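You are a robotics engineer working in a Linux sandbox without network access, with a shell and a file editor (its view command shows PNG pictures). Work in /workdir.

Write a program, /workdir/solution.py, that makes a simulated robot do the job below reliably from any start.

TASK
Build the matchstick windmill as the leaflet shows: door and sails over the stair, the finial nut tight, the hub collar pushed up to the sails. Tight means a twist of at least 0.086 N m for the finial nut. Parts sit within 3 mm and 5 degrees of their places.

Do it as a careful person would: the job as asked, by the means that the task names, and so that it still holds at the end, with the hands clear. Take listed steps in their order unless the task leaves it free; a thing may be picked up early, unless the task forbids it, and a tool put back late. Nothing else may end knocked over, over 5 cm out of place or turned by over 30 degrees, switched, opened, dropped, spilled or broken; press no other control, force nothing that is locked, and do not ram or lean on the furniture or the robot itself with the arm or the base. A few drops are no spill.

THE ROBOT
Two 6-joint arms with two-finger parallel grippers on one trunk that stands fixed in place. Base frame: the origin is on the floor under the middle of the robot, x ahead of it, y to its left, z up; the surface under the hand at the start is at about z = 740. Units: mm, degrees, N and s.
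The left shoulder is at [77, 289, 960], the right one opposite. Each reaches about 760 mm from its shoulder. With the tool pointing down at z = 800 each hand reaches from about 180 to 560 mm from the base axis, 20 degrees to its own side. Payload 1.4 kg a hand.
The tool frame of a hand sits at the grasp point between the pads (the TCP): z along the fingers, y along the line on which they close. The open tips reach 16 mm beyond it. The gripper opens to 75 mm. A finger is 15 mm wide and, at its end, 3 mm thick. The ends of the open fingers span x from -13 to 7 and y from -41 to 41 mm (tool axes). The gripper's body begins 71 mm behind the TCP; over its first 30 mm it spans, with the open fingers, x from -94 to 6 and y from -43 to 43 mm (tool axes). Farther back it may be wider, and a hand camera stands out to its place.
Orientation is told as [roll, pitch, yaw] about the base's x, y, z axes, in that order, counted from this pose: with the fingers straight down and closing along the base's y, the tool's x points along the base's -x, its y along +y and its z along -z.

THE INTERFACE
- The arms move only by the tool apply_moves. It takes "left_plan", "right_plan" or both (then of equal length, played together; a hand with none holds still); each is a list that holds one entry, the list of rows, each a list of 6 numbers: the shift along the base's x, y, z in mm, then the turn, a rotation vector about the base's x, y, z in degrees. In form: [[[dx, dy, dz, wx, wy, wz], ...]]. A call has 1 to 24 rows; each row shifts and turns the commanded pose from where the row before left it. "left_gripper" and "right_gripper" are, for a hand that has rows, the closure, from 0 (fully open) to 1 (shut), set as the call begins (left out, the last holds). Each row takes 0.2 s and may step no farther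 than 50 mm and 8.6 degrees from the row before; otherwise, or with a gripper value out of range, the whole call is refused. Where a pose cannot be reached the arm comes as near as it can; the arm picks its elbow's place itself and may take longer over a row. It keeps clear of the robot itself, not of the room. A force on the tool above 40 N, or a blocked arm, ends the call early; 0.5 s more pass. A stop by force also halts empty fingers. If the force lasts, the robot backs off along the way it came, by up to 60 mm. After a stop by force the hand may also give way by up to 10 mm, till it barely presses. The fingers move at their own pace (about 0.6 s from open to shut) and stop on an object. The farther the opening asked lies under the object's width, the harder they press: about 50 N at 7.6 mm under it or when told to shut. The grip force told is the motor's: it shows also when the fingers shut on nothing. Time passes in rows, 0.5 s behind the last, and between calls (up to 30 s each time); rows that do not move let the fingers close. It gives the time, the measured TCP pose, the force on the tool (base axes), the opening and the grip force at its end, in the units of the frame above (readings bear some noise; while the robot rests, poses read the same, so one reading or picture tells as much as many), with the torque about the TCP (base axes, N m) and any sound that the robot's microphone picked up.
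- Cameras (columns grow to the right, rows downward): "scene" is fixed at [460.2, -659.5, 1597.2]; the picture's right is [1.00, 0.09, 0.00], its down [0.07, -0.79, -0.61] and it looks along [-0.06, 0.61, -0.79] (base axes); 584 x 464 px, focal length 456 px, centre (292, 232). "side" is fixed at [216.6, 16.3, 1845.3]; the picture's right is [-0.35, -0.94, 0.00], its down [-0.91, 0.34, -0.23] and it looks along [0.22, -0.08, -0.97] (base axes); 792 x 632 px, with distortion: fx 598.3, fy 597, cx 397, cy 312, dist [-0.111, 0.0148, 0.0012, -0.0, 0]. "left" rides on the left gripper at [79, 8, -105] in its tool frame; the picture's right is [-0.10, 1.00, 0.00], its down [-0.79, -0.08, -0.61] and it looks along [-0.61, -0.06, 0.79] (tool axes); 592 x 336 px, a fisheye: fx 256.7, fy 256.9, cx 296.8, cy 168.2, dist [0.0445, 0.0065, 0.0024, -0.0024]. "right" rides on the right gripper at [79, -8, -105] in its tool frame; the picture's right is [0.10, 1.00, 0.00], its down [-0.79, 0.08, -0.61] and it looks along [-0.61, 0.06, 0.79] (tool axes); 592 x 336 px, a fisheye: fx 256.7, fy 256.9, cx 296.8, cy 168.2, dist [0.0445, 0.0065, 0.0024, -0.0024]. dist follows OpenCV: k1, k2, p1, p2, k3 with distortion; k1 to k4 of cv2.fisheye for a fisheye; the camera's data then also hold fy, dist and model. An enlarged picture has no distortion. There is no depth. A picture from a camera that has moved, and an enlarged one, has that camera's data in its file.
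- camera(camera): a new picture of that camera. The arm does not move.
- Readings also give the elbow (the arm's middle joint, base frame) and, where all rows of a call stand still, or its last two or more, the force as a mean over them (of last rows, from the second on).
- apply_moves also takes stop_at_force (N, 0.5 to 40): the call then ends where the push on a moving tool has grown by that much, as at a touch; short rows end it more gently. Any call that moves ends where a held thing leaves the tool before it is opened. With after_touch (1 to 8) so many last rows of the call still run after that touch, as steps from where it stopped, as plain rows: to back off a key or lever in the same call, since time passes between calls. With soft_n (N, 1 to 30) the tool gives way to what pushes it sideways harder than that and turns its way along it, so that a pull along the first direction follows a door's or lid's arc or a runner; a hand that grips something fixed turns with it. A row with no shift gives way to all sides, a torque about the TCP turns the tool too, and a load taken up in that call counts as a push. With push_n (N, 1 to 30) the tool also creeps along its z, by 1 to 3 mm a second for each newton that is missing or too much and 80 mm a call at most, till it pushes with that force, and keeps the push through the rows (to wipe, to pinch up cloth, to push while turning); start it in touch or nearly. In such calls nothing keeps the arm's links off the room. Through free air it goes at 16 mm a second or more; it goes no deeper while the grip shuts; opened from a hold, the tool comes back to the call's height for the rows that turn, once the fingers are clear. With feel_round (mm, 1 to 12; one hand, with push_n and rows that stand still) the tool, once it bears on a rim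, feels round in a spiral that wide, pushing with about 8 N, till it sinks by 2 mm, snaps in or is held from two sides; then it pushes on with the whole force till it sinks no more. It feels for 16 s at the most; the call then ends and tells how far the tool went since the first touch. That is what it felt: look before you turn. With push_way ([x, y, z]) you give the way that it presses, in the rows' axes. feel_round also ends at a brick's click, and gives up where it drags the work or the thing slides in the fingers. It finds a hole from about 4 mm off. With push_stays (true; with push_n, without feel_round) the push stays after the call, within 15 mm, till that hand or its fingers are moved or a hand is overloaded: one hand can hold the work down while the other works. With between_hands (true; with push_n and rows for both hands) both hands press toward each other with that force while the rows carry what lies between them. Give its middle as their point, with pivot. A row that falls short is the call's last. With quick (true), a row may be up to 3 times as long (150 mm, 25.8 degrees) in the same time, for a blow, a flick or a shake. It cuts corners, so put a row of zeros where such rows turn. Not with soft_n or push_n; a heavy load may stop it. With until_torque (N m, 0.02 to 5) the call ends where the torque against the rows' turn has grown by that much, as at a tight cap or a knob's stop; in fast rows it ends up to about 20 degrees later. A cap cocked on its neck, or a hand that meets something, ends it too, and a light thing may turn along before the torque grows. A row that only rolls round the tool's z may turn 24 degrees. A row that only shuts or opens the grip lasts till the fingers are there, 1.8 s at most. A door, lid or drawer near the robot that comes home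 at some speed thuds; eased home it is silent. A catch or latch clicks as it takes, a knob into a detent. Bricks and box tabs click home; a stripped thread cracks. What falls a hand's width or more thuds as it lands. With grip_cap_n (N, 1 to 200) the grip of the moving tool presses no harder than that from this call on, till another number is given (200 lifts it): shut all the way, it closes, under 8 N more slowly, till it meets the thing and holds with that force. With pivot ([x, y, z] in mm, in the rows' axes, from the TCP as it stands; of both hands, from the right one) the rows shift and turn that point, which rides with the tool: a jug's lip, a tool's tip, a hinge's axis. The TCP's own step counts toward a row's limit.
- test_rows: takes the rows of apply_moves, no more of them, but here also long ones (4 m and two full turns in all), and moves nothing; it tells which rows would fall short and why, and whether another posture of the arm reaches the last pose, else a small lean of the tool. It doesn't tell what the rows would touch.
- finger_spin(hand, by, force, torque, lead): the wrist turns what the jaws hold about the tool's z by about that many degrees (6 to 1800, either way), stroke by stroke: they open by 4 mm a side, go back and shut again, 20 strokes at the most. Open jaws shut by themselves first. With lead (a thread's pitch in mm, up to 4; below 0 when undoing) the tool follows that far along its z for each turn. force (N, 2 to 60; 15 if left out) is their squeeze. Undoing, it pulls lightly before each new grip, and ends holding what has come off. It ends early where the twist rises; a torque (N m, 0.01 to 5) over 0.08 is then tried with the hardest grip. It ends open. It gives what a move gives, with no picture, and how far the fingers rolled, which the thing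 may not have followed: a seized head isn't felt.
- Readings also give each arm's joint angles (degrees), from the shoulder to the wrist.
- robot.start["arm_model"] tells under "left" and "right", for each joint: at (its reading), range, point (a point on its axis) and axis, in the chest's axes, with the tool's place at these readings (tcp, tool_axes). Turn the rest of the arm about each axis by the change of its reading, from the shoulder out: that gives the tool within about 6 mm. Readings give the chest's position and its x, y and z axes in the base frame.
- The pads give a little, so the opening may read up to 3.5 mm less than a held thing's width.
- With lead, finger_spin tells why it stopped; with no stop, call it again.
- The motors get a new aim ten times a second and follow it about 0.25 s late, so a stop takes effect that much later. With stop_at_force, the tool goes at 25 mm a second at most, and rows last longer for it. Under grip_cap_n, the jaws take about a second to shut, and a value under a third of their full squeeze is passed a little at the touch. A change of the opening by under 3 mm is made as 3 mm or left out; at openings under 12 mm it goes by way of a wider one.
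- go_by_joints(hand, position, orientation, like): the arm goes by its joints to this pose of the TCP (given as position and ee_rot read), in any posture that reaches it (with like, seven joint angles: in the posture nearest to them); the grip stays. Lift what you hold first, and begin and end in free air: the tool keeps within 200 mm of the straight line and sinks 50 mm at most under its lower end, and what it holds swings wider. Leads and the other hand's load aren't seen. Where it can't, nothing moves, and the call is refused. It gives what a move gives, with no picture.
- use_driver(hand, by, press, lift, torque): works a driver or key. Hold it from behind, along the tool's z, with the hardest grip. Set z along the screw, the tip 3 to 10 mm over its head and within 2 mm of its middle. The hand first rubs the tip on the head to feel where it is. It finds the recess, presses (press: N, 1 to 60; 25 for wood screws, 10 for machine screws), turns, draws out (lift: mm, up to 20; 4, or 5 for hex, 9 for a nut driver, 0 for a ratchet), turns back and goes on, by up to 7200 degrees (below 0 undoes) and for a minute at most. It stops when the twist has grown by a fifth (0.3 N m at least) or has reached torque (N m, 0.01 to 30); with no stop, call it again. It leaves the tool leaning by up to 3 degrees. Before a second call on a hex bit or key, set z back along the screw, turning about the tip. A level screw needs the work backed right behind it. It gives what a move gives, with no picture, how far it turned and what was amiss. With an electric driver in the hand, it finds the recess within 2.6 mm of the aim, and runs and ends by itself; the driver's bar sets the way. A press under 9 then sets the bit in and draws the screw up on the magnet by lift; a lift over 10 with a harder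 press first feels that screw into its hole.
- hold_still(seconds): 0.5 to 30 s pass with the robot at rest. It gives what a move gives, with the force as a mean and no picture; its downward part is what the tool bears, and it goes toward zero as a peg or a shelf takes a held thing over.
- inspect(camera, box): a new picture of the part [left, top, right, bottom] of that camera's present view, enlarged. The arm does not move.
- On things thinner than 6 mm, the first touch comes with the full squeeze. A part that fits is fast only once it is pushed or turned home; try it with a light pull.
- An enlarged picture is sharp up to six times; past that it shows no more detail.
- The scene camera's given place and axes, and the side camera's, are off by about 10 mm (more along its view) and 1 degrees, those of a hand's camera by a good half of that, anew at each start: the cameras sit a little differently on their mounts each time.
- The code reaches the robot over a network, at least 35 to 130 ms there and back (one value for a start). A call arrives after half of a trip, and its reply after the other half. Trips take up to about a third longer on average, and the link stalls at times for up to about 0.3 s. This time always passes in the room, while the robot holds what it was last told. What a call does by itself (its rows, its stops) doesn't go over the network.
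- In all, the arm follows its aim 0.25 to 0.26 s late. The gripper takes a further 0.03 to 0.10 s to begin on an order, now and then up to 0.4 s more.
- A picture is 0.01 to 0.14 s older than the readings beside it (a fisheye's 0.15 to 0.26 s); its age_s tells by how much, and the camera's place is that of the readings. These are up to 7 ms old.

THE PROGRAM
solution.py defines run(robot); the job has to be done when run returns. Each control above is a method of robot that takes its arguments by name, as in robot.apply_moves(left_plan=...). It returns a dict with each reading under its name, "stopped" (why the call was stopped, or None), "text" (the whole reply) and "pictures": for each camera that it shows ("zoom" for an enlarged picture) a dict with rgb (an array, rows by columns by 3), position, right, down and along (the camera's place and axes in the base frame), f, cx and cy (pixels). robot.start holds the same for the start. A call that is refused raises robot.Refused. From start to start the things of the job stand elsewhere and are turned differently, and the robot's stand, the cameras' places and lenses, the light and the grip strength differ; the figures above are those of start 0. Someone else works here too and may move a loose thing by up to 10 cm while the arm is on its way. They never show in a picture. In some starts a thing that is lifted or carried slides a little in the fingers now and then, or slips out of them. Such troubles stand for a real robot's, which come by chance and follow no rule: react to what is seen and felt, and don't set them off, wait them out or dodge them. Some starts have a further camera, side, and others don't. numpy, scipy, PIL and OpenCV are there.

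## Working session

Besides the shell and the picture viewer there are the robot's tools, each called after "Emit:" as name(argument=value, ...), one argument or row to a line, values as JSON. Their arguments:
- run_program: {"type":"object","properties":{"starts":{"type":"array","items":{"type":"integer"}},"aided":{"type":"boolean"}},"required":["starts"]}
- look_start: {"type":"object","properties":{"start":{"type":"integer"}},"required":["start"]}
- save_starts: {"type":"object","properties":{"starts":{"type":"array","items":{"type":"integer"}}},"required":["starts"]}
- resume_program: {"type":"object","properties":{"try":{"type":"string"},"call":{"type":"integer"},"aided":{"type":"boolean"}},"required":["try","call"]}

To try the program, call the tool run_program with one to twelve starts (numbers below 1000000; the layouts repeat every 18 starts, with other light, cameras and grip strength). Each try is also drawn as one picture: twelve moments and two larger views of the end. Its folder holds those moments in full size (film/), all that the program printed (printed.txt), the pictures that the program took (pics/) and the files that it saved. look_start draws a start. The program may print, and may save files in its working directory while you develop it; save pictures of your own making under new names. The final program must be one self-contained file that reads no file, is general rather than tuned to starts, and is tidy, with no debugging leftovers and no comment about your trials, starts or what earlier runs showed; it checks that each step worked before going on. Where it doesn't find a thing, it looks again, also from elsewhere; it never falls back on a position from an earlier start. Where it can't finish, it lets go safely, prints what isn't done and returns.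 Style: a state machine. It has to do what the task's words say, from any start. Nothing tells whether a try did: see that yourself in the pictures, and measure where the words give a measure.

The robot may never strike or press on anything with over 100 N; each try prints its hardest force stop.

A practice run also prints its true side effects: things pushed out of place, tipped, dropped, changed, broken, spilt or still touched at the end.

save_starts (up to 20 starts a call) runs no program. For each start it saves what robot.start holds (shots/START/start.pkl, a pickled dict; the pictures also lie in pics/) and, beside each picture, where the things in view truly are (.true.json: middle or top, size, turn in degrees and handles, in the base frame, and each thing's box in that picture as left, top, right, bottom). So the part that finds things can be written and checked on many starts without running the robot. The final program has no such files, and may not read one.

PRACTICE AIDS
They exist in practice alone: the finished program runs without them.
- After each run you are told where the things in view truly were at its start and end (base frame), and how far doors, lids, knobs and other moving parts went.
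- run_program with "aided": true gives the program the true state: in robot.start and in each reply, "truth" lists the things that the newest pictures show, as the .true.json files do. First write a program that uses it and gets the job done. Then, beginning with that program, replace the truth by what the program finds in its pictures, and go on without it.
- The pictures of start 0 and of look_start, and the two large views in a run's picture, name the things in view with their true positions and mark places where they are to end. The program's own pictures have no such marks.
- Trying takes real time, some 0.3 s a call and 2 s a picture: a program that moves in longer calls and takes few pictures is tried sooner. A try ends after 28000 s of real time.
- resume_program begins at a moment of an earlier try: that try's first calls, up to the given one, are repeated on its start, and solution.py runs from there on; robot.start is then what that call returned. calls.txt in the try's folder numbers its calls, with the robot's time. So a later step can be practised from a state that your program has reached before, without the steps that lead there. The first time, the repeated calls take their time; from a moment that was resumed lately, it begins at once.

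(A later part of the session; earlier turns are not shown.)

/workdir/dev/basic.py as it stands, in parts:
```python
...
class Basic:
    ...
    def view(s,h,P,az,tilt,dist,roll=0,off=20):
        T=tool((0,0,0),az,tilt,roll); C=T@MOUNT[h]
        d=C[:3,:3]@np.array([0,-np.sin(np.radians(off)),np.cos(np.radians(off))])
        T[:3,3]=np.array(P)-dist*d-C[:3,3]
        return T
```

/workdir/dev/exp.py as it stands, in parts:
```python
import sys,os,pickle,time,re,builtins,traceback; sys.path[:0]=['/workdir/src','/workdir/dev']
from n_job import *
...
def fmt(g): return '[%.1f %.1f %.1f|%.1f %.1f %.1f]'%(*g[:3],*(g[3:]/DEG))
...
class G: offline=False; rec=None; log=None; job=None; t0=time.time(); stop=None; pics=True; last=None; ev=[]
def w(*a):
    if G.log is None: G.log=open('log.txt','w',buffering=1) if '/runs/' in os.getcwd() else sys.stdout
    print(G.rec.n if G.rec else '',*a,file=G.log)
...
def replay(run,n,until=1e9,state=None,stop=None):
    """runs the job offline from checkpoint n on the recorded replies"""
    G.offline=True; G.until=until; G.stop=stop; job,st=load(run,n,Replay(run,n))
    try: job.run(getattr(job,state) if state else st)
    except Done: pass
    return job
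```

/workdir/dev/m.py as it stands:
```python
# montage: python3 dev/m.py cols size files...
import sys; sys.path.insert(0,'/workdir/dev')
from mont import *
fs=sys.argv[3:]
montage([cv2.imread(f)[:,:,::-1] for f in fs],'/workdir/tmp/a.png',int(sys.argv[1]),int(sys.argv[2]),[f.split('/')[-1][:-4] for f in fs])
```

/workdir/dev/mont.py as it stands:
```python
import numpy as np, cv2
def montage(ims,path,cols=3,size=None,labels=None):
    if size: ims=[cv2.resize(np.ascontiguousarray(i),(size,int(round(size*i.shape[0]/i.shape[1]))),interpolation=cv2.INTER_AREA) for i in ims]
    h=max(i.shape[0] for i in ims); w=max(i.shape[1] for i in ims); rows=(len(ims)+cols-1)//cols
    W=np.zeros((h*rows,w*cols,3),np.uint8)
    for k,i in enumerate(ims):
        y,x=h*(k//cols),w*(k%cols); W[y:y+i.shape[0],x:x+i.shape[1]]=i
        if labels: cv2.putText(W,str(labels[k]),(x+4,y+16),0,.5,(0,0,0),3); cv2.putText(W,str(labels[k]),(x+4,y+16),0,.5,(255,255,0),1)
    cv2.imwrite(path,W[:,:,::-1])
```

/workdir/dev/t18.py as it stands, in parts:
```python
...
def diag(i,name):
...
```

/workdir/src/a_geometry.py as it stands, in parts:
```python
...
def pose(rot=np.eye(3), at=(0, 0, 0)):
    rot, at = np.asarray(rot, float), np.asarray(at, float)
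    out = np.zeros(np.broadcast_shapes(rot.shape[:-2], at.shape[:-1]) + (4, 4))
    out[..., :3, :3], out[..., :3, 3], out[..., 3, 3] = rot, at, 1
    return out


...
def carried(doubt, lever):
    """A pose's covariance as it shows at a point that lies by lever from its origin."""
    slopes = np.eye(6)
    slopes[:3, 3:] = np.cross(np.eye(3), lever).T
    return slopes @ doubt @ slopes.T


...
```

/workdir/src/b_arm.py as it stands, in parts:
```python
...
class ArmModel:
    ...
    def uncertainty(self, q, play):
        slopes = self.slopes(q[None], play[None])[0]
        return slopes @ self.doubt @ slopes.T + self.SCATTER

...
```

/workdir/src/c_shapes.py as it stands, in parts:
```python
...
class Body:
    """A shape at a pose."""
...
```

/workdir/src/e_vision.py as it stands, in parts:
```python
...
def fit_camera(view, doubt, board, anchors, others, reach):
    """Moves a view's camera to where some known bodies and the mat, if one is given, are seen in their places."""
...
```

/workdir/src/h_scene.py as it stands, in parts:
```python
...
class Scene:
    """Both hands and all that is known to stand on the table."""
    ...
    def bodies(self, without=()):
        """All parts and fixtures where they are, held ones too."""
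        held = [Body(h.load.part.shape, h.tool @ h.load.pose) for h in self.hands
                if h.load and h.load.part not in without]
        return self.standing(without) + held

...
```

```bash
cd /workdir; sed -n 143,175p runs/039_start26/log.txt | cut -c1-170; ls runs/039_start26/o | grep -E '^016[25]'; python3 dev/m.py 2 560 runs/039_start26/o/0165_joint0* runs/039_start26/o/0165_joint1*
```

```text
290 !! the door tier does not go home push_home<join<run
290 == recover door tier 485s
293 == plan door tier 492s
293  plan LL cost 27.6 w 58 open None 74 lean 20 q [ 29.  35. 116.  35. 107. -73.]
293 == set_down door tier 494s
295  load [-0.1 -0.2 0.1|-0.1 0.1 0.1] s0.94 c2.3 n1 cam 0.83/101
301  confirm [0.9 -0.6 0.1|0.0 0.0 0.1] s0.97 c2.2 cam 0.75/90
301 == plan door tier 506s
301  plan L cost 1.6 w 58 open 74 74 lean 30 q [ 28.  43.  92.  19. 102.  26.]
301 == take door tier 506s
306  confirm [0.3 0.6 -0.4|-0.1 -0.0 0.2] s0.84 c2.3 cam 0.89/168
307  missed [0.4 2.1 -1.1|-0.3 0.4 0.1]
308  closed 57.8 58
310  load [-2.0 -1.1 -0.6|1.0 0.6 0.5] s0.72 c2.4 n1 cam 0.86/190
310 == plan door tier 518s
310  plan L cost 0.0 w 58 open None 74 lean 30 q [ 28.  43.  92.  17. 101.  25.]
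310 == present door tier 518s
315  load [-0.4 0.0 0.3|-0.2 0.1 0.1] s0.74 c2.2 n1 cam 0.92/182 0.84/193
315 == join door tier 528s
318  joint own [-0.1 -0.2 -0.0|0.3 -0.3 -0.2] 0.62 par [-0.0 -0.0 0.0|-0.0 0.0 -0.1] 0.93 cam 0.95/166 0.85/192
319  peck 0 6.1 11 [-1.1 -0.1  2.1]
321  joint own [-0.5 0.2 0.2|-0.1 0.4 0.3] 0.73 par [-0.1 0.0 -0.0|-0.0 -0.0 -0.0] 0.85 cam 0.95/150 0.80/188
324  joint own [-0.3 -0.2 0.2|-0.0 -0.1 -0.0] 0.72 par [0.0 -0.0 -0.0|-0.0 0.0 -0.0] 0.87 cam 0.96/138 0.80/196
324  push -0.0 rocked [0.0 -0.0 -0.0|-0.0 0.0 -0.0] [0.3 0.9 3.7]
326 == check_seat door tier 544s
328  joint own [0.2 -0.3 0.1|-0.0 -0.1 0.1] 0.76 par [0.0 -0.0 0.0|-0.0 -0.0 -0.1] 0.91 cam 0.94/164 0.83/212
328  seat 0.0 aside 0.3 abs [0.1 -0.2 0.0|-0.0 -0.1 0.1]
328 == locate wide tier 546s
328 == plan wide tier 546s
328  plan L cost 1.6 w 53 open 69 69 lean 30 q [ 29.  40.  90.  24. 102.  26.]
328 == take wide tier 546s
333  confirm [-0.2 -0.1 -0.1|0.2 -0.2 0.0] s0.90 c2.3 cam 0.86/224
334  missed [1.4 1.5 -0.1|-0.4 0.5 0.4]
0162_joint0_door.jpg
0162_joint1_door.jpg
0165_joint0_door.jpg
0165_joint1_door.jpg
```

View /workdir/tmp/a.png

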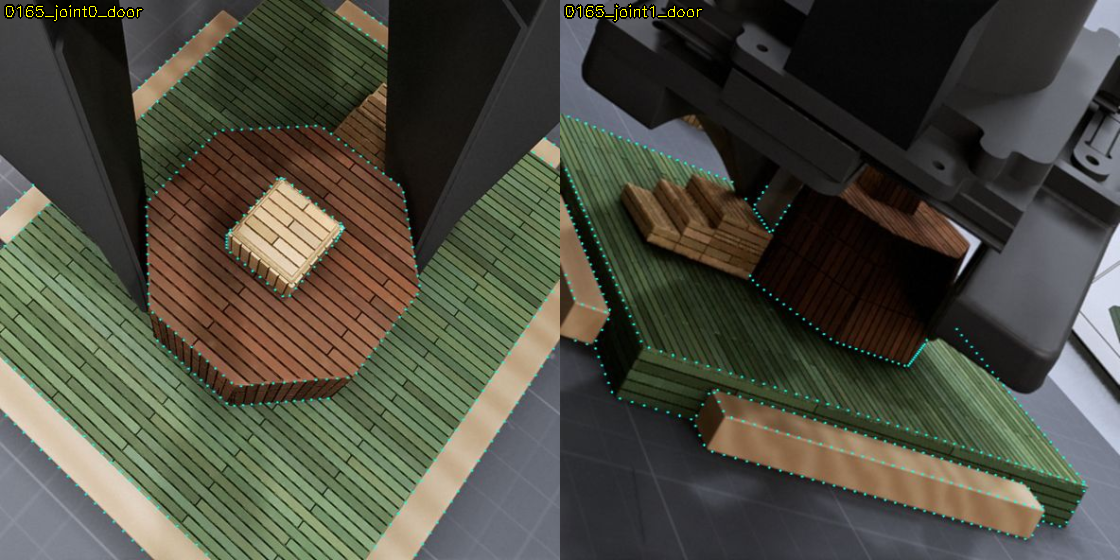

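```bash
cd /workdir; sed -n 18,36p runs/039_start35/log.txt | cut -c1-170; sed -n 52,61p runs/039_start32/log.txt | cut -c1-170; sed -n 150,158p runs/039_start32/log.txt | cut -c1-170; sed -n 205,216p runs/039_start32/log.txt | cut -c1-170; python3 dev/m.py 3 400 runs/039_start35/o/0118_load* runs/039_start32/o/0143_joint* runs/039_start32/o/0143_load1* runs/039_start32/o/0356_load*
```

```text
105  plan L cost 4.7 w 24 open 40 40 lean 30 q [ 36.  44.  92.  22. 105.  32.]
105 == take stair 184s
109  confirm [-0.0 0.1 0.0|0.0 0.0 0.1] s0.95 c2.3 cam 0.88/199
110  missed [-4.6 5.3 -1.2|-0.7 -0.4 0.7]
111  closed 23.6 24
113  load [-0.7 0.6 -0.5|0.3 0.2 0.4] s0.58 c2.0 n5 cam 0.89/255
113 == plan stair 196s
113  plan L cost 4.0 w 24 open None 40 lean 30 q [ 37.  44.  93.  21. 105.  32.]
113 == present stair 196s
118  bymill 0.40/86 [0.8 -0.3 0.2|0.5 0.1 -0.0]
118  load [6.1 0.6 -3.8|2.5 -1.2 -179.3] s0.44 c-0.2 n5 cam 0.89/357 0.35/87
118 !! the stair is not seen in the hand sight_load<present<present<run
118 == recover stair 208s
120 == plan stair 210s
120  plan L cost 10.0 w 24 open None 40 lean 30 q [ 37.  44.  93.  22. 105.  31.]
120 == present stair 210s
125  bymill 0.33/71 [0.6 0.1 1.1|0.5 0.2 -0.1]
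125  load [0.1 -0.1 0.3|0.4 -0.9 0.1] s0.44 c-1.3 n5 cam 0.89/356 0.30/74
125 !! the stair is not seen in the hand sight_load<present<present<run
134  load [-0.1 0.3 0.1|-0.3 0.2 -0.6] s0.69 c1.2 n5 cam 0.94/197 0.28/60
134 == join door tier 237s
137  joint own [0.6 -0.1 -0.2|0.5 -0.3 0.8] 0.46 par [0.0 0.0 -0.0|-0.0 0.0 -0.0] 0.56 cam 0.91/202 0.28/56
137  load [-2.1 3.4 -2.1|0.3 0.3 0.7] s0.36 c1.7 n5 cam 0.91/202 0.28/56
137  joint own [-0.0 0.4 0.4|0.1 -0.1 -0.0] 0.36 par [0.0 0.0 -0.0|0.0 0.0 0.0] 0.52 cam 0.91/202 0.28/56
141  peck 0 9.4 11 [-1.4  1.8  4.9]
143  joint own [-0.5 0.4 0.1|0.4 -0.1 -0.5] 0.36 par [-0.0 0.0 -0.0|0.0 0.0 -0.1] 0.56 cam 0.80/194 0.41/86
143  load [-0.3 0.2 0.1|0.3 -0.2 -0.4] s0.35 c1.6 n5 cam 0.80/194 0.41/86
143 !! the door tier is not seen in the hand sight_load<measure<enter<join<run
143 == recover door tier 251s
269 == take narrow tier 434s
274  confirm [-0.3 0.1 -0.1|-0.1 -0.1 0.3] s0.86 c1.6 cam 0.84/147
275  missed [-1.5 1.0 0.6|-0.0 -0.1 -0.1]
276  closed 41.7 42
277   <apply_moves> stopped in row 6 (left hand): the held thing left the tool; the commanded pose is now the measured one
277 !! the left arm was stopped: stopped in row 6 (left hand): the held thing left the tool; the commanded pose is now the measured one run<follow<glide<take<take
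277 == recover narrow tier 445s
279 == locate narrow tier 446s
281  seen narrow tier [-61.5 274.3  20.5] up [0.0, -0.0, 1.0] s0.96 c1.6 lead 17.9 n1
347  plan L cost 7.0 w 44 open 60 60 lean 60 q [ 30. -18. 147.  -8. 115.  18.]
347 == take roof 555s
351  confirm [0.3 -0.7 -0.6|-0.4 0.5 -0.4] s0.84 c1.9 cam 0.82/46
352  missed [2.6 1.1 3.5|-0.2 0.1 0.2]
353  closed 43.2 44
356  load [0.2 0.2 0.5|-0.5 -1.6 0.0] s0.93 c-0.2 n5 cam 0.89/33
356 !! the roof is not seen in the hand sight_load<check_load<take<take<run
356 == recover roof 567s
359 == plan roof 570s
359  plan L cost 6.4 w 44 open None 60 lean 60 q [ 31. -19. 146.  -6. 115.  18.]
359 == present roof 570s
363  bymill 0.88/173 [-0.2 0.4 0.7|0.0 -0.2 -0.1]
```

View /workdir/tmp/a.png

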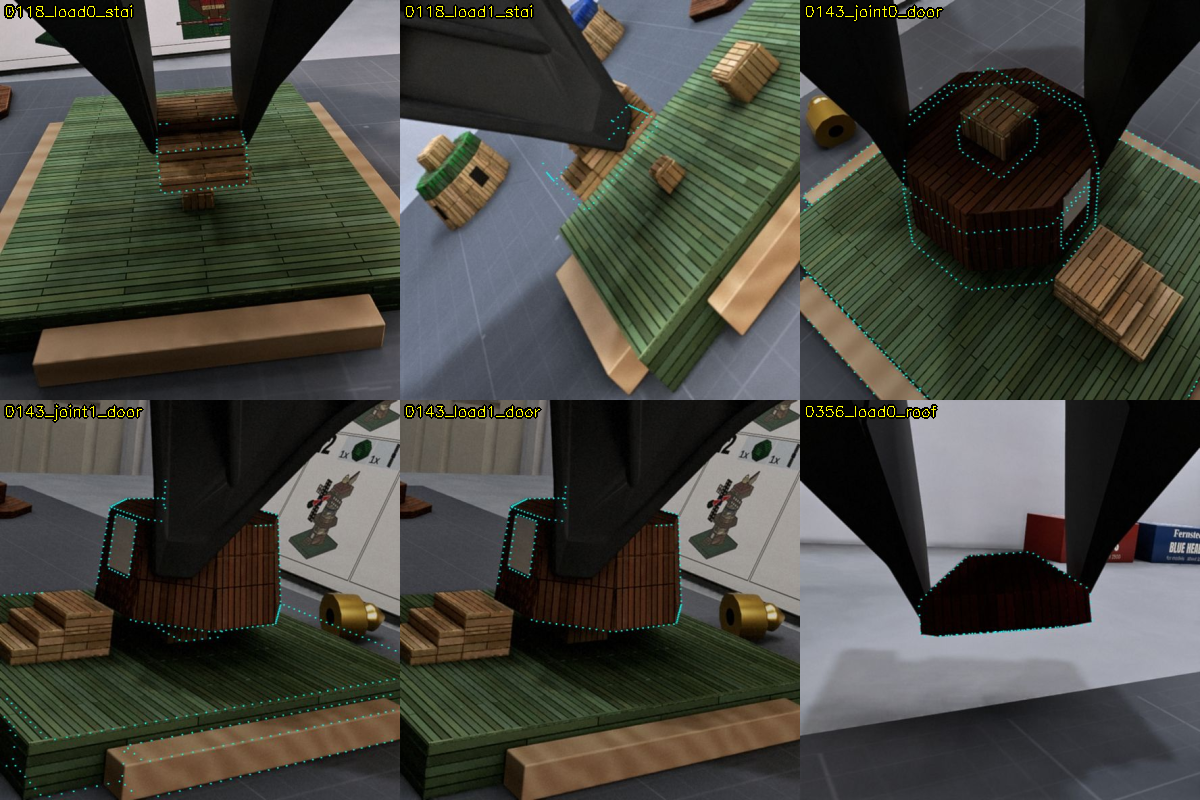

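```bash
cd /workdir; sed -n 95,354p src/e_vision.py
```

```text
    def plain(self, point):
        """The picture with the dark joints between the matchsticks near a point filled in."""
        width = int(np.clip(round(0.2 * self.f / max(self.local(point)[2], 50)), 0, 2)) * 2 + 1
        if width not in self.closed:
            kernel = cv2.getStructuringElement(cv2.MORPH_ELLIPSE, (width, width))
            smooth = cv2.GaussianBlur(self.rgb, (0, 0), 0.6)
            self.closed[width] = cv2.morphologyEx(smooth, cv2.MORPH_CLOSE, kernel)
        return self.closed[width]

    def ridges(self):
        """How much brighter than its surroundings each pixel of the mat is."""
        if self.lines is None:
            soft = cv2.GaussianBlur(np.float32(self.rgb), (0, 0), 1.0)
            grey, broad = soft.mean(2), cv2.GaussianBlur(soft.mean(2), (0, 0), 2.5)
            mat = cv2.erode((costs_of(soft)[..., MAT] < 2.5).astype(np.uint8), np.ones((7, 7)))
            self.lines = np.clip((grey - broad) / (broad + 10), -0.04, 0.04) * mat
        return self.lines

    def covered(self, bodies):
        """Which pixels show some bodies."""
        mask = np.zeros(self.rgb.shape[:2], np.uint8)
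        for body in bodies:
            for corners, _ in body.shape.solids:
                points = apply(body.pose, corners)
                ahead = self.local(points)[:, 2] - 10
                front, back = (a.ravel() for a in np.meshgrid(np.flatnonzero(ahead > 0), np.flatnonzero(ahead <= 0)))
                cut = points[front] + (points[back] - points[front]) * (ahead[front] / (ahead[front] - ahead[back]))[:, None]
                if (ahead > 0).any():
                    uv = self.project(np.vstack([points[ahead > 0], cut]))
                    cv2.fillConvexPoly(mask, cv2.convexHull(uv.round().astype(np.int32)), 1)
        return mask > 0

    def cast(self, uv, bodies):
        return cast(self.pose[:3, 3], self.rays(uv), bodies)


class Edges:
    """The points of some bodies' edges that a view should show, and what lies on either side."""

    def __init__(self, view, bodies, others=()):
        eye = view.pose[:3, 3]
        points, steps, index = [], [], []
        for body in bodies:
            shape = body.shape
            facing = shape.normals @ apply(inv(body.pose), eye) + shape.offsets > 0
            one, two = shape.sides.T
            sharp = (shape.normals[one] * shape.normals[two]).sum(1) < 0.6
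            keep = np.flatnonzero((facing[one] != facing[two]) | (facing[one] & sharp))
            points.append(apply(body.pose, shape.edge_points[keep]))
            steps.append(shape.edge_steps[keep] @ body.pose[:3, :3].T)
            index.append(keep)
        points, steps, index = np.vstack(points), np.vstack(steps), np.concatenate(index)
        uv = view.project(points)
        along = view.project(points + steps / 2) - view.project(points - steps / 2)
        scale = view.f / np.maximum(view.local(points)[:, 2], 1e-3)
        keep = view.shows(uv, 4) & (norm(along) > 0.25 * scale * norm(steps))
        points, uv, along, scale, index = (a[keep] for a in (points, uv, along, scale, index))
        across = unit(along)[:, ::-1] * [1, -1]
        side = across * np.maximum(0.45 * scale, 1.2)[:, None]
        hits = view.cast(np.vstack([uv, uv - side, uv + side]), list(bodies) + list(others))
        depth, material, normal, number = (np.split(a, 3) for a in hits)
        reach = norm(points - eye)
        own = [(number[k] >= 0) & (number[k] < len(bodies)) for k in (1, 2)]
        hidden = [(depth[k] < reach - 1.5) & ~own[k - 1] for k in (1, 2)]
        rise = normal[1][:, 2] - normal[2][:, 2]
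        keep = ((depth[0] > reach - 0.6) & ~hidden[0] & ~hidden[1] & (own[0] | own[1])
                & ((material[1] != material[2]) | (np.abs(rise) > 0.5)))
        self.points, self.along, self.across = points[keep], along[keep], across[keep]
        self.scale, self.rise, self.index = scale[keep], rise[keep], index[keep]
        self.materials = material[1][keep], material[2][keep]
        self.own = own[0][keep], own[1][keep]

    def find(self, view, points, reach):
        """Where the picture shows these edges within reach mm: offsets in pixels, and weights."""
        count, rows = 12, np.arange(len(points))
        step = np.maximum(reach * self.scale / 8, 0.6)
        offsets = np.arange(-count, count + 1)
        line = view.project(points)[:, None] + (offsets * step[:, None])[..., None] * self.across[:, None]
        taps = np.array([-0.4, -0.2, 0, 0.2, 0.4])[:, None] * self.along[:, None, None]
        rgb = sample(view.plain(points.mean(0)), line[:, :, None] + taps).mean(2)

        costs = costs_of(rgb)
        sides = [costs[rows, :, material] for material in self.materials]
        for k in (0, 1):
            rest = costs.copy()
            rest[rows, :, self.materials[1 - k]] = np.inf
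            sides[k] = np.where(self.own[k][:, None], sides[k], np.minimum(sides[k], rest.min(2) + 1))
        same = (self.materials[0] == self.materials[1])[:, None]
        lead = np.cumsum(np.c_[0 * step, np.tanh((sides[1] - sides[0]) / 2)], 1)
        inner = np.arange(4, 2 * count - 3)
        colour = (lead[:, inner] - lead[:, inner - 4] - lead[:, inner + 5] + lead[:, inner + 1]) / 8

        seen = rgb @ OPPONENT * np.float32([3.0, 1.3, 1.3])
        change = (seen[:, inner + 1] - seen[:, inner - 1]
                  + 0.5 * (seen[:, inner + 2] - seen[:, inner - 2]))
        strength = norm(change) / (14 + 0.12 * seen[:, inner, 0])
        shading = np.tanh(-change[..., 0] * np.sign(self.rise)[:, None] / 40)
        fitting = np.exp(-np.minimum(sides[0], sides[1])[:, inner] / 6)
        evidence = np.log1p(strength) + np.where(same, shading * fitting - 0.6, 1.5 * colour)
        score = evidence - 0.6 * (offsets[inner] / 8) ** 2
        best = np.clip(score.argmax(1), 1, len(inner) - 2)
        low, mid, high = (evidence[rows, best + k] for k in (-1, 0, 1))
        fine = np.clip(0.5 * (high - low) / np.maximum(2 * mid - low - high, 1e-3), -0.7, 0.7)
        return (offsets[inner][best] + fine) * step, np.clip(mid - 0.5, 0, 1.5) / 1.5

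    def slopes(self, view, points):
        """By how many pixels each edge moves across itself for a shift of its point."""
        local = view.local(points)
        depthwise = -(self.across * local[:, :2]).sum(1) / local[:, 2]
        return np.c_[self.across, depthwise] * (view.f / local[:, 2:]) @ view.pose[:3, :3].T


NO_ROWS = np.zeros((0, 6)), np.zeros(0), np.zeros(0), np.zeros(0)


def edge_rows(view, bodies, others, reach, origin):
    """How edges move for a motion of bodies about origin, how far off they are, and their weights."""
    edges = Edges(view, bodies, others) if bodies else None
    if not edges or len(edges.points) < 3:
        return NO_ROWS
    offsets, clear = edges.find(view, edges.points, reach)
    across = edges.slopes(view, edges.points) / edges.scale[:, None]
    return (np.c_[across, np.cross(edges.points - origin, across)], offsets / edges.scale, clear,
            np.hypot(0.2, 0.5 / edges.scale))


class Grid:
    """The pieces of the mat's lines that a view shows: one every 10 mm, each fifth one stronger."""

    PIECES = np.array([(axis, k % 5 == 0, *np.roll([way * (BOARD_SIZE[axis] / 2 - 10 * k), b], axis), 0)
                       for axis, way in ((0, -1), (1, 1)) for k in range(1, int(BOARD_SIZE[axis] / 10))
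                       for b in np.arange(20, BOARD_SIZE[1 - axis] - 19, 20) - BOARD_SIZE[1 - axis] / 2])

    def __init__(self, view, board, others):
        points = apply(board.pose, self.PIECES[:, 2:])
        sight = points - view.pose[:3, 3]
        keep = np.flatnonzero(view.shows(view.project(points), 8) & (view.local(points)[:, 2] > 40)
                              & (sight[:, 2] < -0.3 * norm(sight)))
        keep = keep[view.cast(view.project(points[keep]), others)[3] < 0]
        keep = keep[np.argsort(norm(sight[keep]) * (1 - 0.4 * self.PIECES[keep, 1]))[:500]]
        self.axis, self.strong = self.PIECES[keep, 0].astype(int), self.PIECES[keep, 1] > 0
        self.points, self.across = points[keep], board.pose[:3, :3].T[self.axis]
        self.pixel = view.local(self.points)[:, 2] / view.f
        rise = (sight[keep] * self.across).sum(1) / sight[keep, 2]
        self.slant = self.across - Z * rise[:, None]

    def profiles(self, view, offsets):
        lines = self.points[:, None] + offsets[..., None] * self.across[:, None]
        along = np.linspace(-9, 9, 16)[:, None] * np.cross(Z, self.across)[:, None, None]
        return sample(view.ridges(), view.project(lines[:, :, None] + along)).mean(2)

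    def slopes(self, origin):
        return np.c_[unit(self.slant), np.cross(self.points - origin, unit(self.slant))]

    def lock(self, view, doubt):
        """The camera's motion, likely under its covariance, that brings most lines onto the picture's."""
        offsets, slopes = np.linspace(-16, 16, 81), self.slopes(view.pose[:3, 3]) * norm(self.slant)[:, None]
        profiles = np.clip(self.profiles(view, offsets), 0, 0.02) * (1 + self.strong)[:, None]
        profiles = cv2.GaussianBlur(profiles.astype(np.float32), (9, 1), 1.3)
        random, root = np.random.default_rng(0), np.linalg.cholesky(doubt)
        tries, rows = random.normal(size=(3000, 6)) * 1.5, np.arange(len(slopes)) * len(offsets)
        for width in (0.6, 0.4, 0.25, 0.15, 0):
            index = np.clip(tries @ (slopes @ root).T / 0.4 + 40.5, 0, 80).astype(np.int32)
            score = profiles.ravel()[index + rows].mean(1) / (profiles.mean() + 1e-9)
            best = tries[np.argsort(0.01 * (tries ** 2).sum(1) - score)[:40]]
            tries = np.vstack([best, np.repeat(best, 15, 0) + random.normal(size=(600, 6)) * width])
        return root @ best[0]

    def rows(self, view, reach):
        """As edge_rows, for a motion of the mat about the camera."""
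        if not len(self.points):
            return NO_ROWS
        step = np.maximum(0.5 * self.pixel * norm(self.slant), reach / 8)
        profile = self.profiles(view, np.arange(-8, 9) * step[:, None])
        best, rows = profile[:, 1:-1].argmax(1) + 1, np.arange(len(step))
        low, mid, high = (profile[rows, best + k] for k in (-1, 0, 1))
        fine = np.clip(0.5 * (high - low) / np.maximum(2 * mid - low - high, 1e-6), -0.7, 0.7)
        return (self.slopes(view.pose[:3, 3]), (best - 8 + fine) * step / norm(self.slant),
                4 * np.clip(mid / 0.006 - 0.25, 0, 1), np.hypot(0.08, 0.35 * self.pixel))


def robust_step(rows, reach, stiffness, pull):
    """The motion that best explains the rows under a prior, what they tell, and the share that agrees."""
    slopes, misses, clear, noise = (np.concatenate(a) for a in zip(*rows))
    step, weights = np.linalg.solve(stiffness, pull), 0 * clear
    step *= min(1, 0.2 * reach / max(np.abs(slopes @ step).max(initial=0), 1e-9))
    for narrowing in (0.8, 0.5, 0.3, 0.25, 0.25):
        width = np.maximum(narrowing * reach, noise)
        weights = clear / (1 + ((misses - slopes @ step) / width) ** 2) ** 2 / (2 * width) ** 2
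        told = slopes.T @ (slopes * weights[:, None])
        step = np.linalg.solve(told + stiffness, slopes.T @ (weights * misses) + pull)
    agreeing = (clear > 0.25) & (np.abs(misses - slopes @ step) < 2 * noise)
    return step, told, agreeing


def narrowing_reaches(first):
    """Search distances from the first down to 1 mm."""
    count = int(np.ceil(np.log(max(first, 1.5)) / np.log(1.5))) + 1
    return np.r_[np.geomspace(max(first, 1.5), 1, count), 1]


class Fit:
    """The outcome of fitting: a pose, its covariance, and the share and number of edges that agree."""

    def __init__(self, at, doubt, agreeing):
        self.pose, self.doubt = at, doubt
        self.count, self.expected = agreeing.sum(), len(agreeing)
        self.share = self.count / max(self.expected, 1)


def fit_together(bodies, doubts, views, others, reach, starts=None):
    """Fits bodies and cameras to the edges in the views; each is expected at its pose, within its doubt."""
    bodies = [Body(body.shape, body.pose) for body in bodies]
    things = bodies + views
    expected = [thing.pose for thing in things]
    stiffness = np.linalg.inv(block_diag(*doubts, *(view.doubt for view in views)))
    for body, start in zip(bodies, starts or ()):
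        body.pose = start
    for reach in narrowing_reaches(reach):
        rows = []
        for (b, body), (v, view) in itertools.product(enumerate(bodies), enumerate(views, len(bodies))):
            rest = [other for other in bodies if other is not body] + list(others) + view.screens
            own, *measured = edge_rows(view, [body], rest, reach, body.pose[:3, 3])
            slopes = np.zeros((len(own), len(things), 6))
            slopes[:, b], slopes[:, v] = own, -own
            slopes[:, v, 3:] -= np.cross(body.pose[:3, 3] - view.pose[:3, 3], own[:, :3])
            rows.append((slopes.reshape(len(own), 6 * len(things)), *measured))
        pull = stiffness @ np.concatenate([gap(thing.pose, at) for thing, at in zip(things, expected)])
        step, told, agreeing = robust_step(rows, reach, stiffness, pull)
        for thing, own in zip(things, step.reshape(-1, 6)):
            thing.pose = moved(thing.pose, own)
    doubt = np.linalg.inv(told + stiffness)
    counts = np.cumsum([len(row[0]) for row in rows])[len(views) - 1::len(views)]
    return [Fit(body.pose, doubt[6 * b:6 * b + 6, 6 * b:6 * b + 6], own)
            for b, (body, own) in enumerate(zip(bodies, np.split(agreeing, counts)))]


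def fit_shape(shape, expected, doubt, views, others, reach, start=None):
    """Fits one shape and leaves the cameras as they are."""
    views = [copy.copy(view) for view in views]
    return fit_together([Body(shape, expected)], [doubt], views, others, reach, [expected if start is None else start])[0]


def fit_camera(view, doubt, board, anchors, others, reach):
    """Moves a view's camera to where some known bodies and the mat, if one is given, are seen in their places."""
    expected, stiffness, grid = view.pose, np.linalg.inv(doubt), None
    others = list(others) + view.screens
    for reach in narrowing_reaches(reach):
        if board and reach < 3 and grid is None:
            grid = Grid(view, board, anchors + others)
            if len(grid.points) > 30:
                view.pose = moved(view.pose, -grid.lock(view, doubt))
        if grid is None:
            rows = [edge_rows(view, [board] * bool(board) + anchors, others, reach, view.pose[:3, 3])]
        else:
            rows = [edge_rows(view, anchors, [board] + others, reach, view.pose[:3, 3]),
                    grid.rows(view, reach)]
        step, told, agreeing = robust_step(rows, reach, stiffness, stiffness @ gap(expected, view.pose))
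        view.pose, doubt = moved(view.pose, -step), np.linalg.inv(told / 10 + stiffness)
    return Fit(view.pose, np.linalg.inv(told + stiffness / 25), agreeing)
```

```bash
cd /workdir; sed -n 88,175p src/b_arm.py
```

```text
    rot = Rotation.from_rotvec(x[..., 3:].reshape(-1, 3)).as_matrix()
    return pose(rot.reshape(x.shape[:-1] + (3, 3)), x[..., :3])


def gaps(a, b):
    """As gap, for stacks of poses."""
    rot = b[..., :3, :3] @ np.swapaxes(a[..., :3, :3], -1, -2)
    turns = rotvec(rot.reshape(-1, 3, 3)).reshape(rot.shape[:-1])
    return np.concatenate([b[..., :3, 3] - a[..., :3, 3], turns], -1)


class ArmModel:
    """Where the tool truly is for given readings, learnt from the pictures of its camera.

    The unknowns are the stand's offset, the joints' offsets, their give under load, their
    backlash and the tool's offset. play tells, from -1 to 1, to which side each backlash is taken up.
    """

    BACKLASH = np.radians([0.12, 0.1, 0.08, 0.4, 0.28, 0.3])
    USUAL = np.r_[np.zeros(12), np.radians([0.0, 0.03, 0.0, 0.7, 2.0, 1.0]), BACKLASH, np.zeros(6)]
    SPREAD = np.r_[30, 30, 8, np.radians([1.2, 1.2, 3, 1, 1, 1.5, 2.5, 2.5, 2.5]),
                   np.radians([0.01, 0.1, 0.2, 1.0, 1.5, 1.5]), BACKLASH / 2, 2, 2, 2, [0.8 * DEG] * 3]
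    SCATTER = spread(0.5, 0.13)

    def __init__(self, side):
        self.side, self.x = side, self.USUAL.copy()
        self.doubt = np.diag(self.SPREAD ** 2)
        self.sightings = []
        self.latest = np.zeros(6), np.zeros(6)

    def ends(self, x):
        base = shift(shoulder(self.side))
        return base @ small_motion(x[..., :6]) @ inv(base), small_motion(x[..., 24:])

    def bend(self, q, play, x):
        return x[..., 6:12] + x[..., 12:18] * weight_torques(self.side, q) - x[..., 18:24] * play

    def smooth(self, q, play, x):
        stand, offset = self.ends(x)
        return stand @ forward(self.side, q + self.bend(q, play, x)) @ offset

    def nearby(self, q):
        """What the smooth model missed in the latest picture, fading with the distance from it."""
        seen_at, missed = self.latest
        return small_motion(missed * np.exp(-(norm(q - seen_at)[..., None] / (30 * DEG)) ** 2))

    def true(self, q, play=0.0):
        return self.smooth(q, play, self.x) @ self.nearby(q)

    def joints(self, tool, play=0.0, rounds=2):
        """The joint readings at which the tool truly has the given poses."""
        stand, offset = self.ends(self.x)
        q = inverse(self.side, inv(stand) @ tool @ inv(offset)) - self.x[6:12]
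        for _ in range(rounds):
            bent = inverse(self.side, inv(stand) @ tool @ inv(offset @ self.nearby(q)))
            q = bent - self.bend(q, play, self.x)
        return q

    def slopes(self, q, play):
        steps = np.diag(self.SPREAD) * 1e-3
        changed = self.smooth(q[:, None], play[:, None], self.x + steps)
        return np.swapaxes(gaps(self.smooth(q, play, self.x)[:, None], changed), 1, 2) / steps.sum(0)

    def uncertainty(self, q, play):
        slopes = self.slopes(q[None], play[None])[0]
        return slopes @ self.doubt @ slopes.T + self.SCATTER

    def learn(self, q, play, tool, doubt):
        """Takes in that the tool was seen at a pose, with the given covariance."""
        self.sightings.append((q, play, tool, np.linalg.inv(doubt + self.SCATTER)))
        qs, plays, tools, weights = (np.array(a) for a in zip(*self.sightings[-80:]))
        for step in range(3):
            slopes, misses = self.slopes(qs, plays), gaps(self.smooth(qs, plays, self.x), tools)
            trust = 1 / (1 + np.einsum("ni,nij,nj->n", misses, weights, misses) / 30)
            trust[-1] = trust[-1] if step else 1
            weighted = np.swapaxes(slopes, 1, 2) @ (weights * trust[:, None, None])
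            self.doubt = np.linalg.inv((weighted @ slopes).sum(0) + np.diag(self.SPREAD ** -2))
            pull = (weighted @ misses[..., None]).sum(0)[:, 0]
            self.x += self.doubt @ (pull - (self.x - self.USUAL) / self.SPREAD ** 2)
        modelled = self.smooth(q, play, self.x)
        self.correct(q, play, moved(modelled, self.SCATTER @ weights[-1] @ gap(modelled, tool)))

    def correct(self, q, play, tool):
        """Makes the model give a pose at some readings, and nearly so round them."""
        self.latest = q, gap(np.eye(4), inv(self.smooth(q, play, self.x)) @ tool)

    def is_checked(self, q):
        return norm(q - self.latest[0]) < 4 * DEG
```

```bash
cd /workdir; export OMP_NUM_THREADS=1 OPENBLAS_NUM_THREADS=1; ls runs/039_start35/ck | head -12; cat > dev/t20.py <<'E'
import sys; sys.path.insert(0,'/workdir/dev')
from exp import *
import h_scene
orig=Scene.place_camera
def pc(self,hand,view,reach=2.0,learn=True):
    before=view.tool; u=np.sqrt(np.diag(hand.model.uncertainty(hand.q,hand.play)))
    ok=orig(self,hand,view,reach,learn)
    T=view.fit.pose@inv(view.mount)
    w('  pc',hand.name[0],ok,'%.2f/%d'%(view.fit.share,view.fit.count),'r',reach,fmt(gap(before,T)),'u',fmt(u),(hand.q/DEG).round())
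    return ok
Scene.place_camera=pc
G.pics=False
replay(sys.argv[1],int(sys.argv[2]),int(sys.argv[3]))
E
(python3 dev/t20.py 039_start35 0 60 | grep ' pc r'; python3 dev/t20.py 039_start35 113 126 | grep -E ' pc |bym' ) 2>&1 | cut -c1-190 > tmp/x1 & (python3 dev/t20.py 039_start32 0 50 | grep ' pc r'; ls runs/039_start32/ck | sed -n 4,16p | tr '\n' ' ') | cut -c1-190 > tmp/x2; wait; cat tmp/x1 tmp/x2
```

```text
0000_calibrate.pkl
0030_survey.pkl
0105_locate.pkl
0105_plan.pkl
0105_take.pkl
0113_plan.pkl
0113_present.pkl
0118_recover.pkl
0120_plan.pkl
0120_present.pkl
0125_recover.pkl
0127_plan.pkl
19   pc r True 0.77/794 r 10 [2.2 1.2 3.4|-0.6 0.9 0.1] u [35.2 36.2 17.5|3.3 3.4 4.1] [40. 28. 68. 69. 89. -1.]
21   pc r True 0.77/792 r 6 [-0.0 -1.7 -0.3|-0.8 -0.3 0.6] u [1.5 1.9 1.3|0.4 0.4 0.4] [38. 27. 75. 53. 90. -2.]
23   pc r True 0.83/858 r 6 [1.9 1.4 0.2|0.7 0.1 -0.2] u [2.2 2.2 2.4|0.7 0.8 0.3] [ 22.  18.  98.  35.  65. -41.]
25   pc r True 0.80/768 r 6 [2.7 -0.6 -1.5|-0.2 -0.6 0.1] u [1.8 1.7 2.8|0.6 0.5 0.3] [ 53.  12. 105.  29. 114.  38.]
27   pc r True 0.81/776 r 6 [0.8 -2.2 0.1|0.2 0.3 -0.0] u [1.1 1.2 0.9|0.3 0.3 0.2] [ 34.   9. 107.  29.  87.  46.]
29   pc r True 0.85/873 r 6 [0.1 -1.9 0.0|-0.2 0.2 -0.4] u [1.5 1.4 1.1|0.4 0.4 0.2] [ 40.  10. 104.  30.  91. -48.]
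45   pc r True 0.80/557 r 2.0 [1.0 0.1 0.6|-0.1 -0.2 0.0] u [0.7 0.8 0.7|0.2 0.2 0.2] [ 41.  20.  84.  47. 111. -19.]
47   pc r True 0.80/815 r 2.0 [-0.7 -0.6 -0.2|-0.3 -0.1 0.0] u [0.9 1.1 1.3|0.3 0.3 0.2] [ 67. -18. 123.  50. 114.  -9.]
49   pc r True 0.78/676 r 2.0 [-0.5 0.8 -0.7|0.2 -0.1 0.1] u [1.1 0.9 1.0|0.2 0.2 0.2] [ 39. -48. 137.  59. 108. -26.]
51   pc r True 0.72/384 r 2.0 [1.1 0.3 0.7|-0.0 -0.3 -0.0] u [0.7 0.7 0.8|0.2 0.2 0.2] [ 18.   3. 108.  37. 102. -39.]
53   pc r True 0.67/154 r 2.0 [-1.0 0.3 -0.1|-0.0 0.2 0.3] u [0.9 0.8 0.8|0.2 0.2 0.2] [  6.  11.  97.  45. 112. -17.]
55   pc r False 0.63/237 r 2.0 [-0.5 -0.2 -0.3|-0.1 0.1 -0.1] u [0.8 0.8 0.7|0.2 0.2 0.1] [-22. -20. 116.  64.  90.  -4.]
56   pc r True 0.74/730 r 2.0 [-1.3 0.4 -0.6|0.1 0.1 -0.2] u [0.8 0.8 0.7|0.2 0.2 0.1] [-22. -20. 116.  64.  90.  -4.]
59   pc r True 0.89/730 r 2.0 [1.3 -1.5 1.4|0.0 -0.3 -0.2] u [0.7 0.7 0.6|0.2 0.2 0.1] [ 33.  35.  62.  48.  80. -79.]
116   pc l True 0.89/357 r 2.0 [0.4 -0.6 -0.2|-0.1 -0.1 0.2] u [0.6 0.6 0.7|0.1 0.2 0.1] [ 37.  41.  92.  24. 105.  32.]
117   pc r False 0.35/87 r 2.0 [2.7 -0.4 0.4|0.5 0.1 -0.1] u [0.8 0.7 0.8|0.2 0.2 0.1] [  8.  60.  58.  68.  31. -42.]
118   pc r False 0.48/404 r 2.0 [3.0 1.9 -0.6|0.6 0.1 0.0] u [0.8 0.7 0.8|0.2 0.2 0.1] [  8.  60.  58.  68.  31. -42.]
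118  bymill 0.40/86 [0.8 -0.3 0.2|0.5 0.1 -0.0]
123   pc l True 0.89/356 r 2.0 [-0.3 0.8 0.1|0.3 0.1 -0.3] u [0.6 0.6 0.6|0.1 0.1 0.1] [ 36.  41.  92.  25. 105.  31.]
124   pc r False 0.30/74 r 2.0 [2.6 -0.2 1.3|0.6 0.3 -0.2] u [0.8 0.7 0.8|0.2 0.2 0.1] [  8.  60.  59.  68.  31. -41.]
125   pc r False 0.48/403 r 2.0 [3.1 1.7 0.0|0.6 0.4 -0.0] u [0.8 0.7 0.8|0.2 0.2 0.1] [  8.  60.  59.  68.  31. -41.]
125  bymill 0.33/71 [0.6 0.1 1.1|0.5 0.2 -0.1]
21   pc r True 0.79/815 r 10 [0.5 -2.2 -4.2|0.6 -0.1 0.2] u [37.8 35.4 19.2|3.5 3.2 4.1] [54. 48. 35. 82. 90. -0.]
23   pc r True 0.78/803 r 6 [-1.3 1.2 0.3|0.3 0.1 0.1] u [1.7 1.9 1.3|0.4 0.4 0.4] [54. 45. 47. 69. 87.  1.]
25   pc r True 0.78/744 r 6 [0.9 0.4 2.8|0.7 -0.7 0.4] u [2.8 2.2 2.8|0.7 0.8 0.3] [ 41.  29.  84.  42.  65. -36.]
27   pc r True 0.84/860 r 6 [-0.2 -1.0 -0.5|-0.1 -0.4 0.1] u [1.7 2.3 2.5|0.6 0.5 0.2] [ 67.  26.  87.  41. 111.  39.]
29   pc r True 0.82/821 r 6 [0.9 -0.4 0.3|0.1 0.2 -0.1] u [1.2 1.1 0.9|0.3 0.3 0.2] [51. 22. 91. 38. 86. 49.]
31   pc r True 0.81/812 r 6 [-0.7 -2.2 -1.2|-0.3 0.5 -0.5] u [0.8 1.1 0.8|0.3 0.2 0.2] [ 56.  24.  88.  40.  89. -46.]
47   pc r True 0.79/599 r 2.0 [1.5 0.0 0.1|0.2 -0.0 0.1] u [0.8 0.8 0.7|0.2 0.2 0.2] [ 56.  28.  75.  56. 108. -18.]
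49   pc r True 0.85/846 r 2.0 [0.7 1.5 -0.6|-0.3 -0.3 0.1] u [0.7 0.9 1.0|0.2 0.2 0.2] [60. 12. 88. 67. 87.  0.]
0084_plan.pkl 0084_take.pkl 0093_plan.pkl 0093_present.pkl 0098_join.pkl 0114_check-seat.pkl 0116_locate.pkl 0116_plan.pkl 0116_take.pkl 0124_plan.pkl 0124_present.pkl 0130_plan.pkl 0130_pre
```

```bash
cd /workdir; export OMP_NUM_THREADS=1 OPENBLAS_NUM_THREADS=1; python3 dev/t20.py 039_start32 93 145 | grep -E ' pc r|bym|==|joint' | cut -c1-190 | head -30; cat > dev/t21.py <<'E'
import sys; sys.path.insert(0,'/workdir/dev')
from exp import *
# collects camera placements with their views
OUT=[]
orig=Scene.place_camera
def pc(self,hand,view,reach=2.0,learn=True):
    if G.rec.n in WANT:
        tool=hand.tool; lever=view.pose[:3,3]-tool[:3,3]
        OUT.append((G.rec.n,copy.copy(view),carried(hand.model.uncertainty(hand.q,hand.play),lever),Body(self.board.shape,self.board.pose),Body(self.ground.shape,self.ground.pose),[Body(b.shape,b.pose) for b in self.bodies([self.board,self.ground])],hand.q.copy()))
    return orig(self,hand,view,reach,learn)
Scene.place_camera=pc; G.pics=False; G.log=open('/dev/null','w')
WANT=[117,118]; replay('039_start35',113,119)
for n,view,doubt,board,ground,others,q in OUT:
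    for k,r in((2,2),(8,4),(20,6),(40,10)):
        v=copy.copy(view); f=fit_camera(v,k*doubt,board,[ground],others,r); print(n,k,r,'%.2f/%d'%(f.share,f.count),fmt(gap(view.tool,v.tool)))
E
python3 dev/t21.py
```

```text
93 == plan stair 6s
93 == present stair 6s
98   pc r True 0.86/220 r 2.0 [-1.0 0.8 1.5|0.4 0.3 -0.0] u [0.9 0.7 0.8|0.2 0.2 0.2] [27. 43. 92. 21. 31.  1.]
98 == join stair 7s
101   pc r True 0.82/225 r 2.0 [1.7 1.0 1.4|0.3 -0.2 -0.0] u [0.7 0.6 0.7|0.2 0.2 0.2] [27. 43. 92. 21. 31.  1.]
101  joint own [0.5 -0.2 -0.5|0.0 -0.2 0.0] 0.52 par [0.1 -0.0 -0.0|-0.0 -0.0 -0.1] 0.93 cam 0.93/234 0.82/225
109   pc r True 0.85/223 r 2.0 [0.8 0.5 0.2|-0.0 0.0 0.1] u [0.6 0.6 0.6|0.2 0.2 0.1] [27. 43. 92. 21. 31.  1.]
109  joint own [-0.5 0.2 0.5|-0.0 0.5 0.2] 0.71 par [0.0 0.0 0.0|-0.0 -0.0 0.1] 0.82 cam 0.75/182 0.85/223
112   pc r True 0.80/213 r 2.0 [-0.2 0.6 -0.2|-0.0 -0.0 -0.0] u [0.6 0.6 0.6|0.1 0.2 0.1] [27. 43. 92. 21. 31.  1.]
112  joint own [0.1 -0.1 0.5|-0.0 0.3 0.1] 0.69 par [0.1 0.1 0.0|-0.0 0.0 0.0] 0.90 cam 0.92/214 0.80/213
114 == check_seat stair 8s
116   pc r True 0.84/244 r 2.0 [0.0 0.7 -0.3|0.0 0.0 -0.0] u [0.6 0.6 0.6|0.1 0.1 0.1] [27. 43. 92. 21. 31.  1.]
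116  joint own [0.4 0.1 -0.0|0.2 0.1 -0.3] 0.81 par [0.1 0.0 0.0|-0.0 -0.0 0.0] 0.89 cam 0.82/161 0.84/244
116 == locate door tier 8s
116 == plan door tier 8s
116 == take door tier 8s
124 == plan door tier 9s
124 == present door tier 9s
129   pc r False 0.32/65 r 2.0 [-0.1 -0.0 0.7|0.2 0.0 -0.1] u [0.7 0.8 1.2|0.2 0.2 0.1] [ 55.  15. 140. -32.  88.   2.]
130   pc r True 0.69/398 r 2.0 [-3.0 1.0 1.0|0.5 0.3 0.4] u [0.7 0.8 1.2|0.2 0.2 0.1] [ 55.  15. 140. -32.  88.   2.]
130 == plan door tier 10s
130 == present door tier 10s
134   pc r False 0.28/60 r 2.0 [-0.2 -0.2 -0.1|0.0 -0.1 0.1] u [0.6 0.7 0.8|0.2 0.2 0.1] [ 54.  15. 139. -33.  89.   1.]
134 == join door tier 12s
137   pc r False 0.28/56 r 2.0 [-0.0 -0.2 0.0|0.0 -0.1 0.1] u [0.6 0.7 0.8|0.2 0.2 0.1] [ 54.  15. 139. -33.  89.   1.]
137  joint own [0.6 -0.1 -0.2|0.5 -0.3 0.8] 0.46 par [0.0 0.0 -0.0|-0.0 0.0 -0.0] 0.56 cam 0.91/202 0.28/56
137  joint own [-0.0 0.4 0.4|0.1 -0.1 -0.0] 0.36 par [0.0 0.0 -0.0|0.0 0.0 0.0] 0.52 cam 0.91/202 0.28/56
143   pc r False 0.41/86 r 2.0 [-0.2 -0.1 0.4|0.0 -0.1 0.1] u [0.6 0.7 0.8|0.2 0.2 0.1] [ 54.  15. 139. -33.  89.   1.]
143  joint own [-0.5 0.4 0.1|0.4 -0.1 -0.5] 0.36 par [-0.0 0.0 -0.0|0.0 0.0 -0.1] 0.56 cam 0.80/194 0.41/86
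143 == recover door tier 14s
setback: the stair is not seen in the hand
117 2 2 0.35/87 [2.7 -0.4 0.4|0.5 0.1 -0.1]
117 8 4 0.36/90 [3.0 0.1 -0.1|0.6 0.1 -0.0]
117 20 6 0.38/93 [3.1 0.7 -0.5|0.7 0.2 0.0]
117 40 10 0.84/216 [-7.4 1.4 -1.0|0.7 0.1 -0.0]
118 2 2 0.48/404 [3.0 1.9 -0.6|0.6 0.1 0.0]
118 8 4 0.68/586 [-6.9 1.9 -0.6|0.6 0.1 0.0]
118 20 6 0.68/588 [-6.9 1.9 -0.6|0.6 0.1 0.0]
118 40 10 0.68/586 [-6.9 1.9 -0.6|0.7 0.1 0.0]
```

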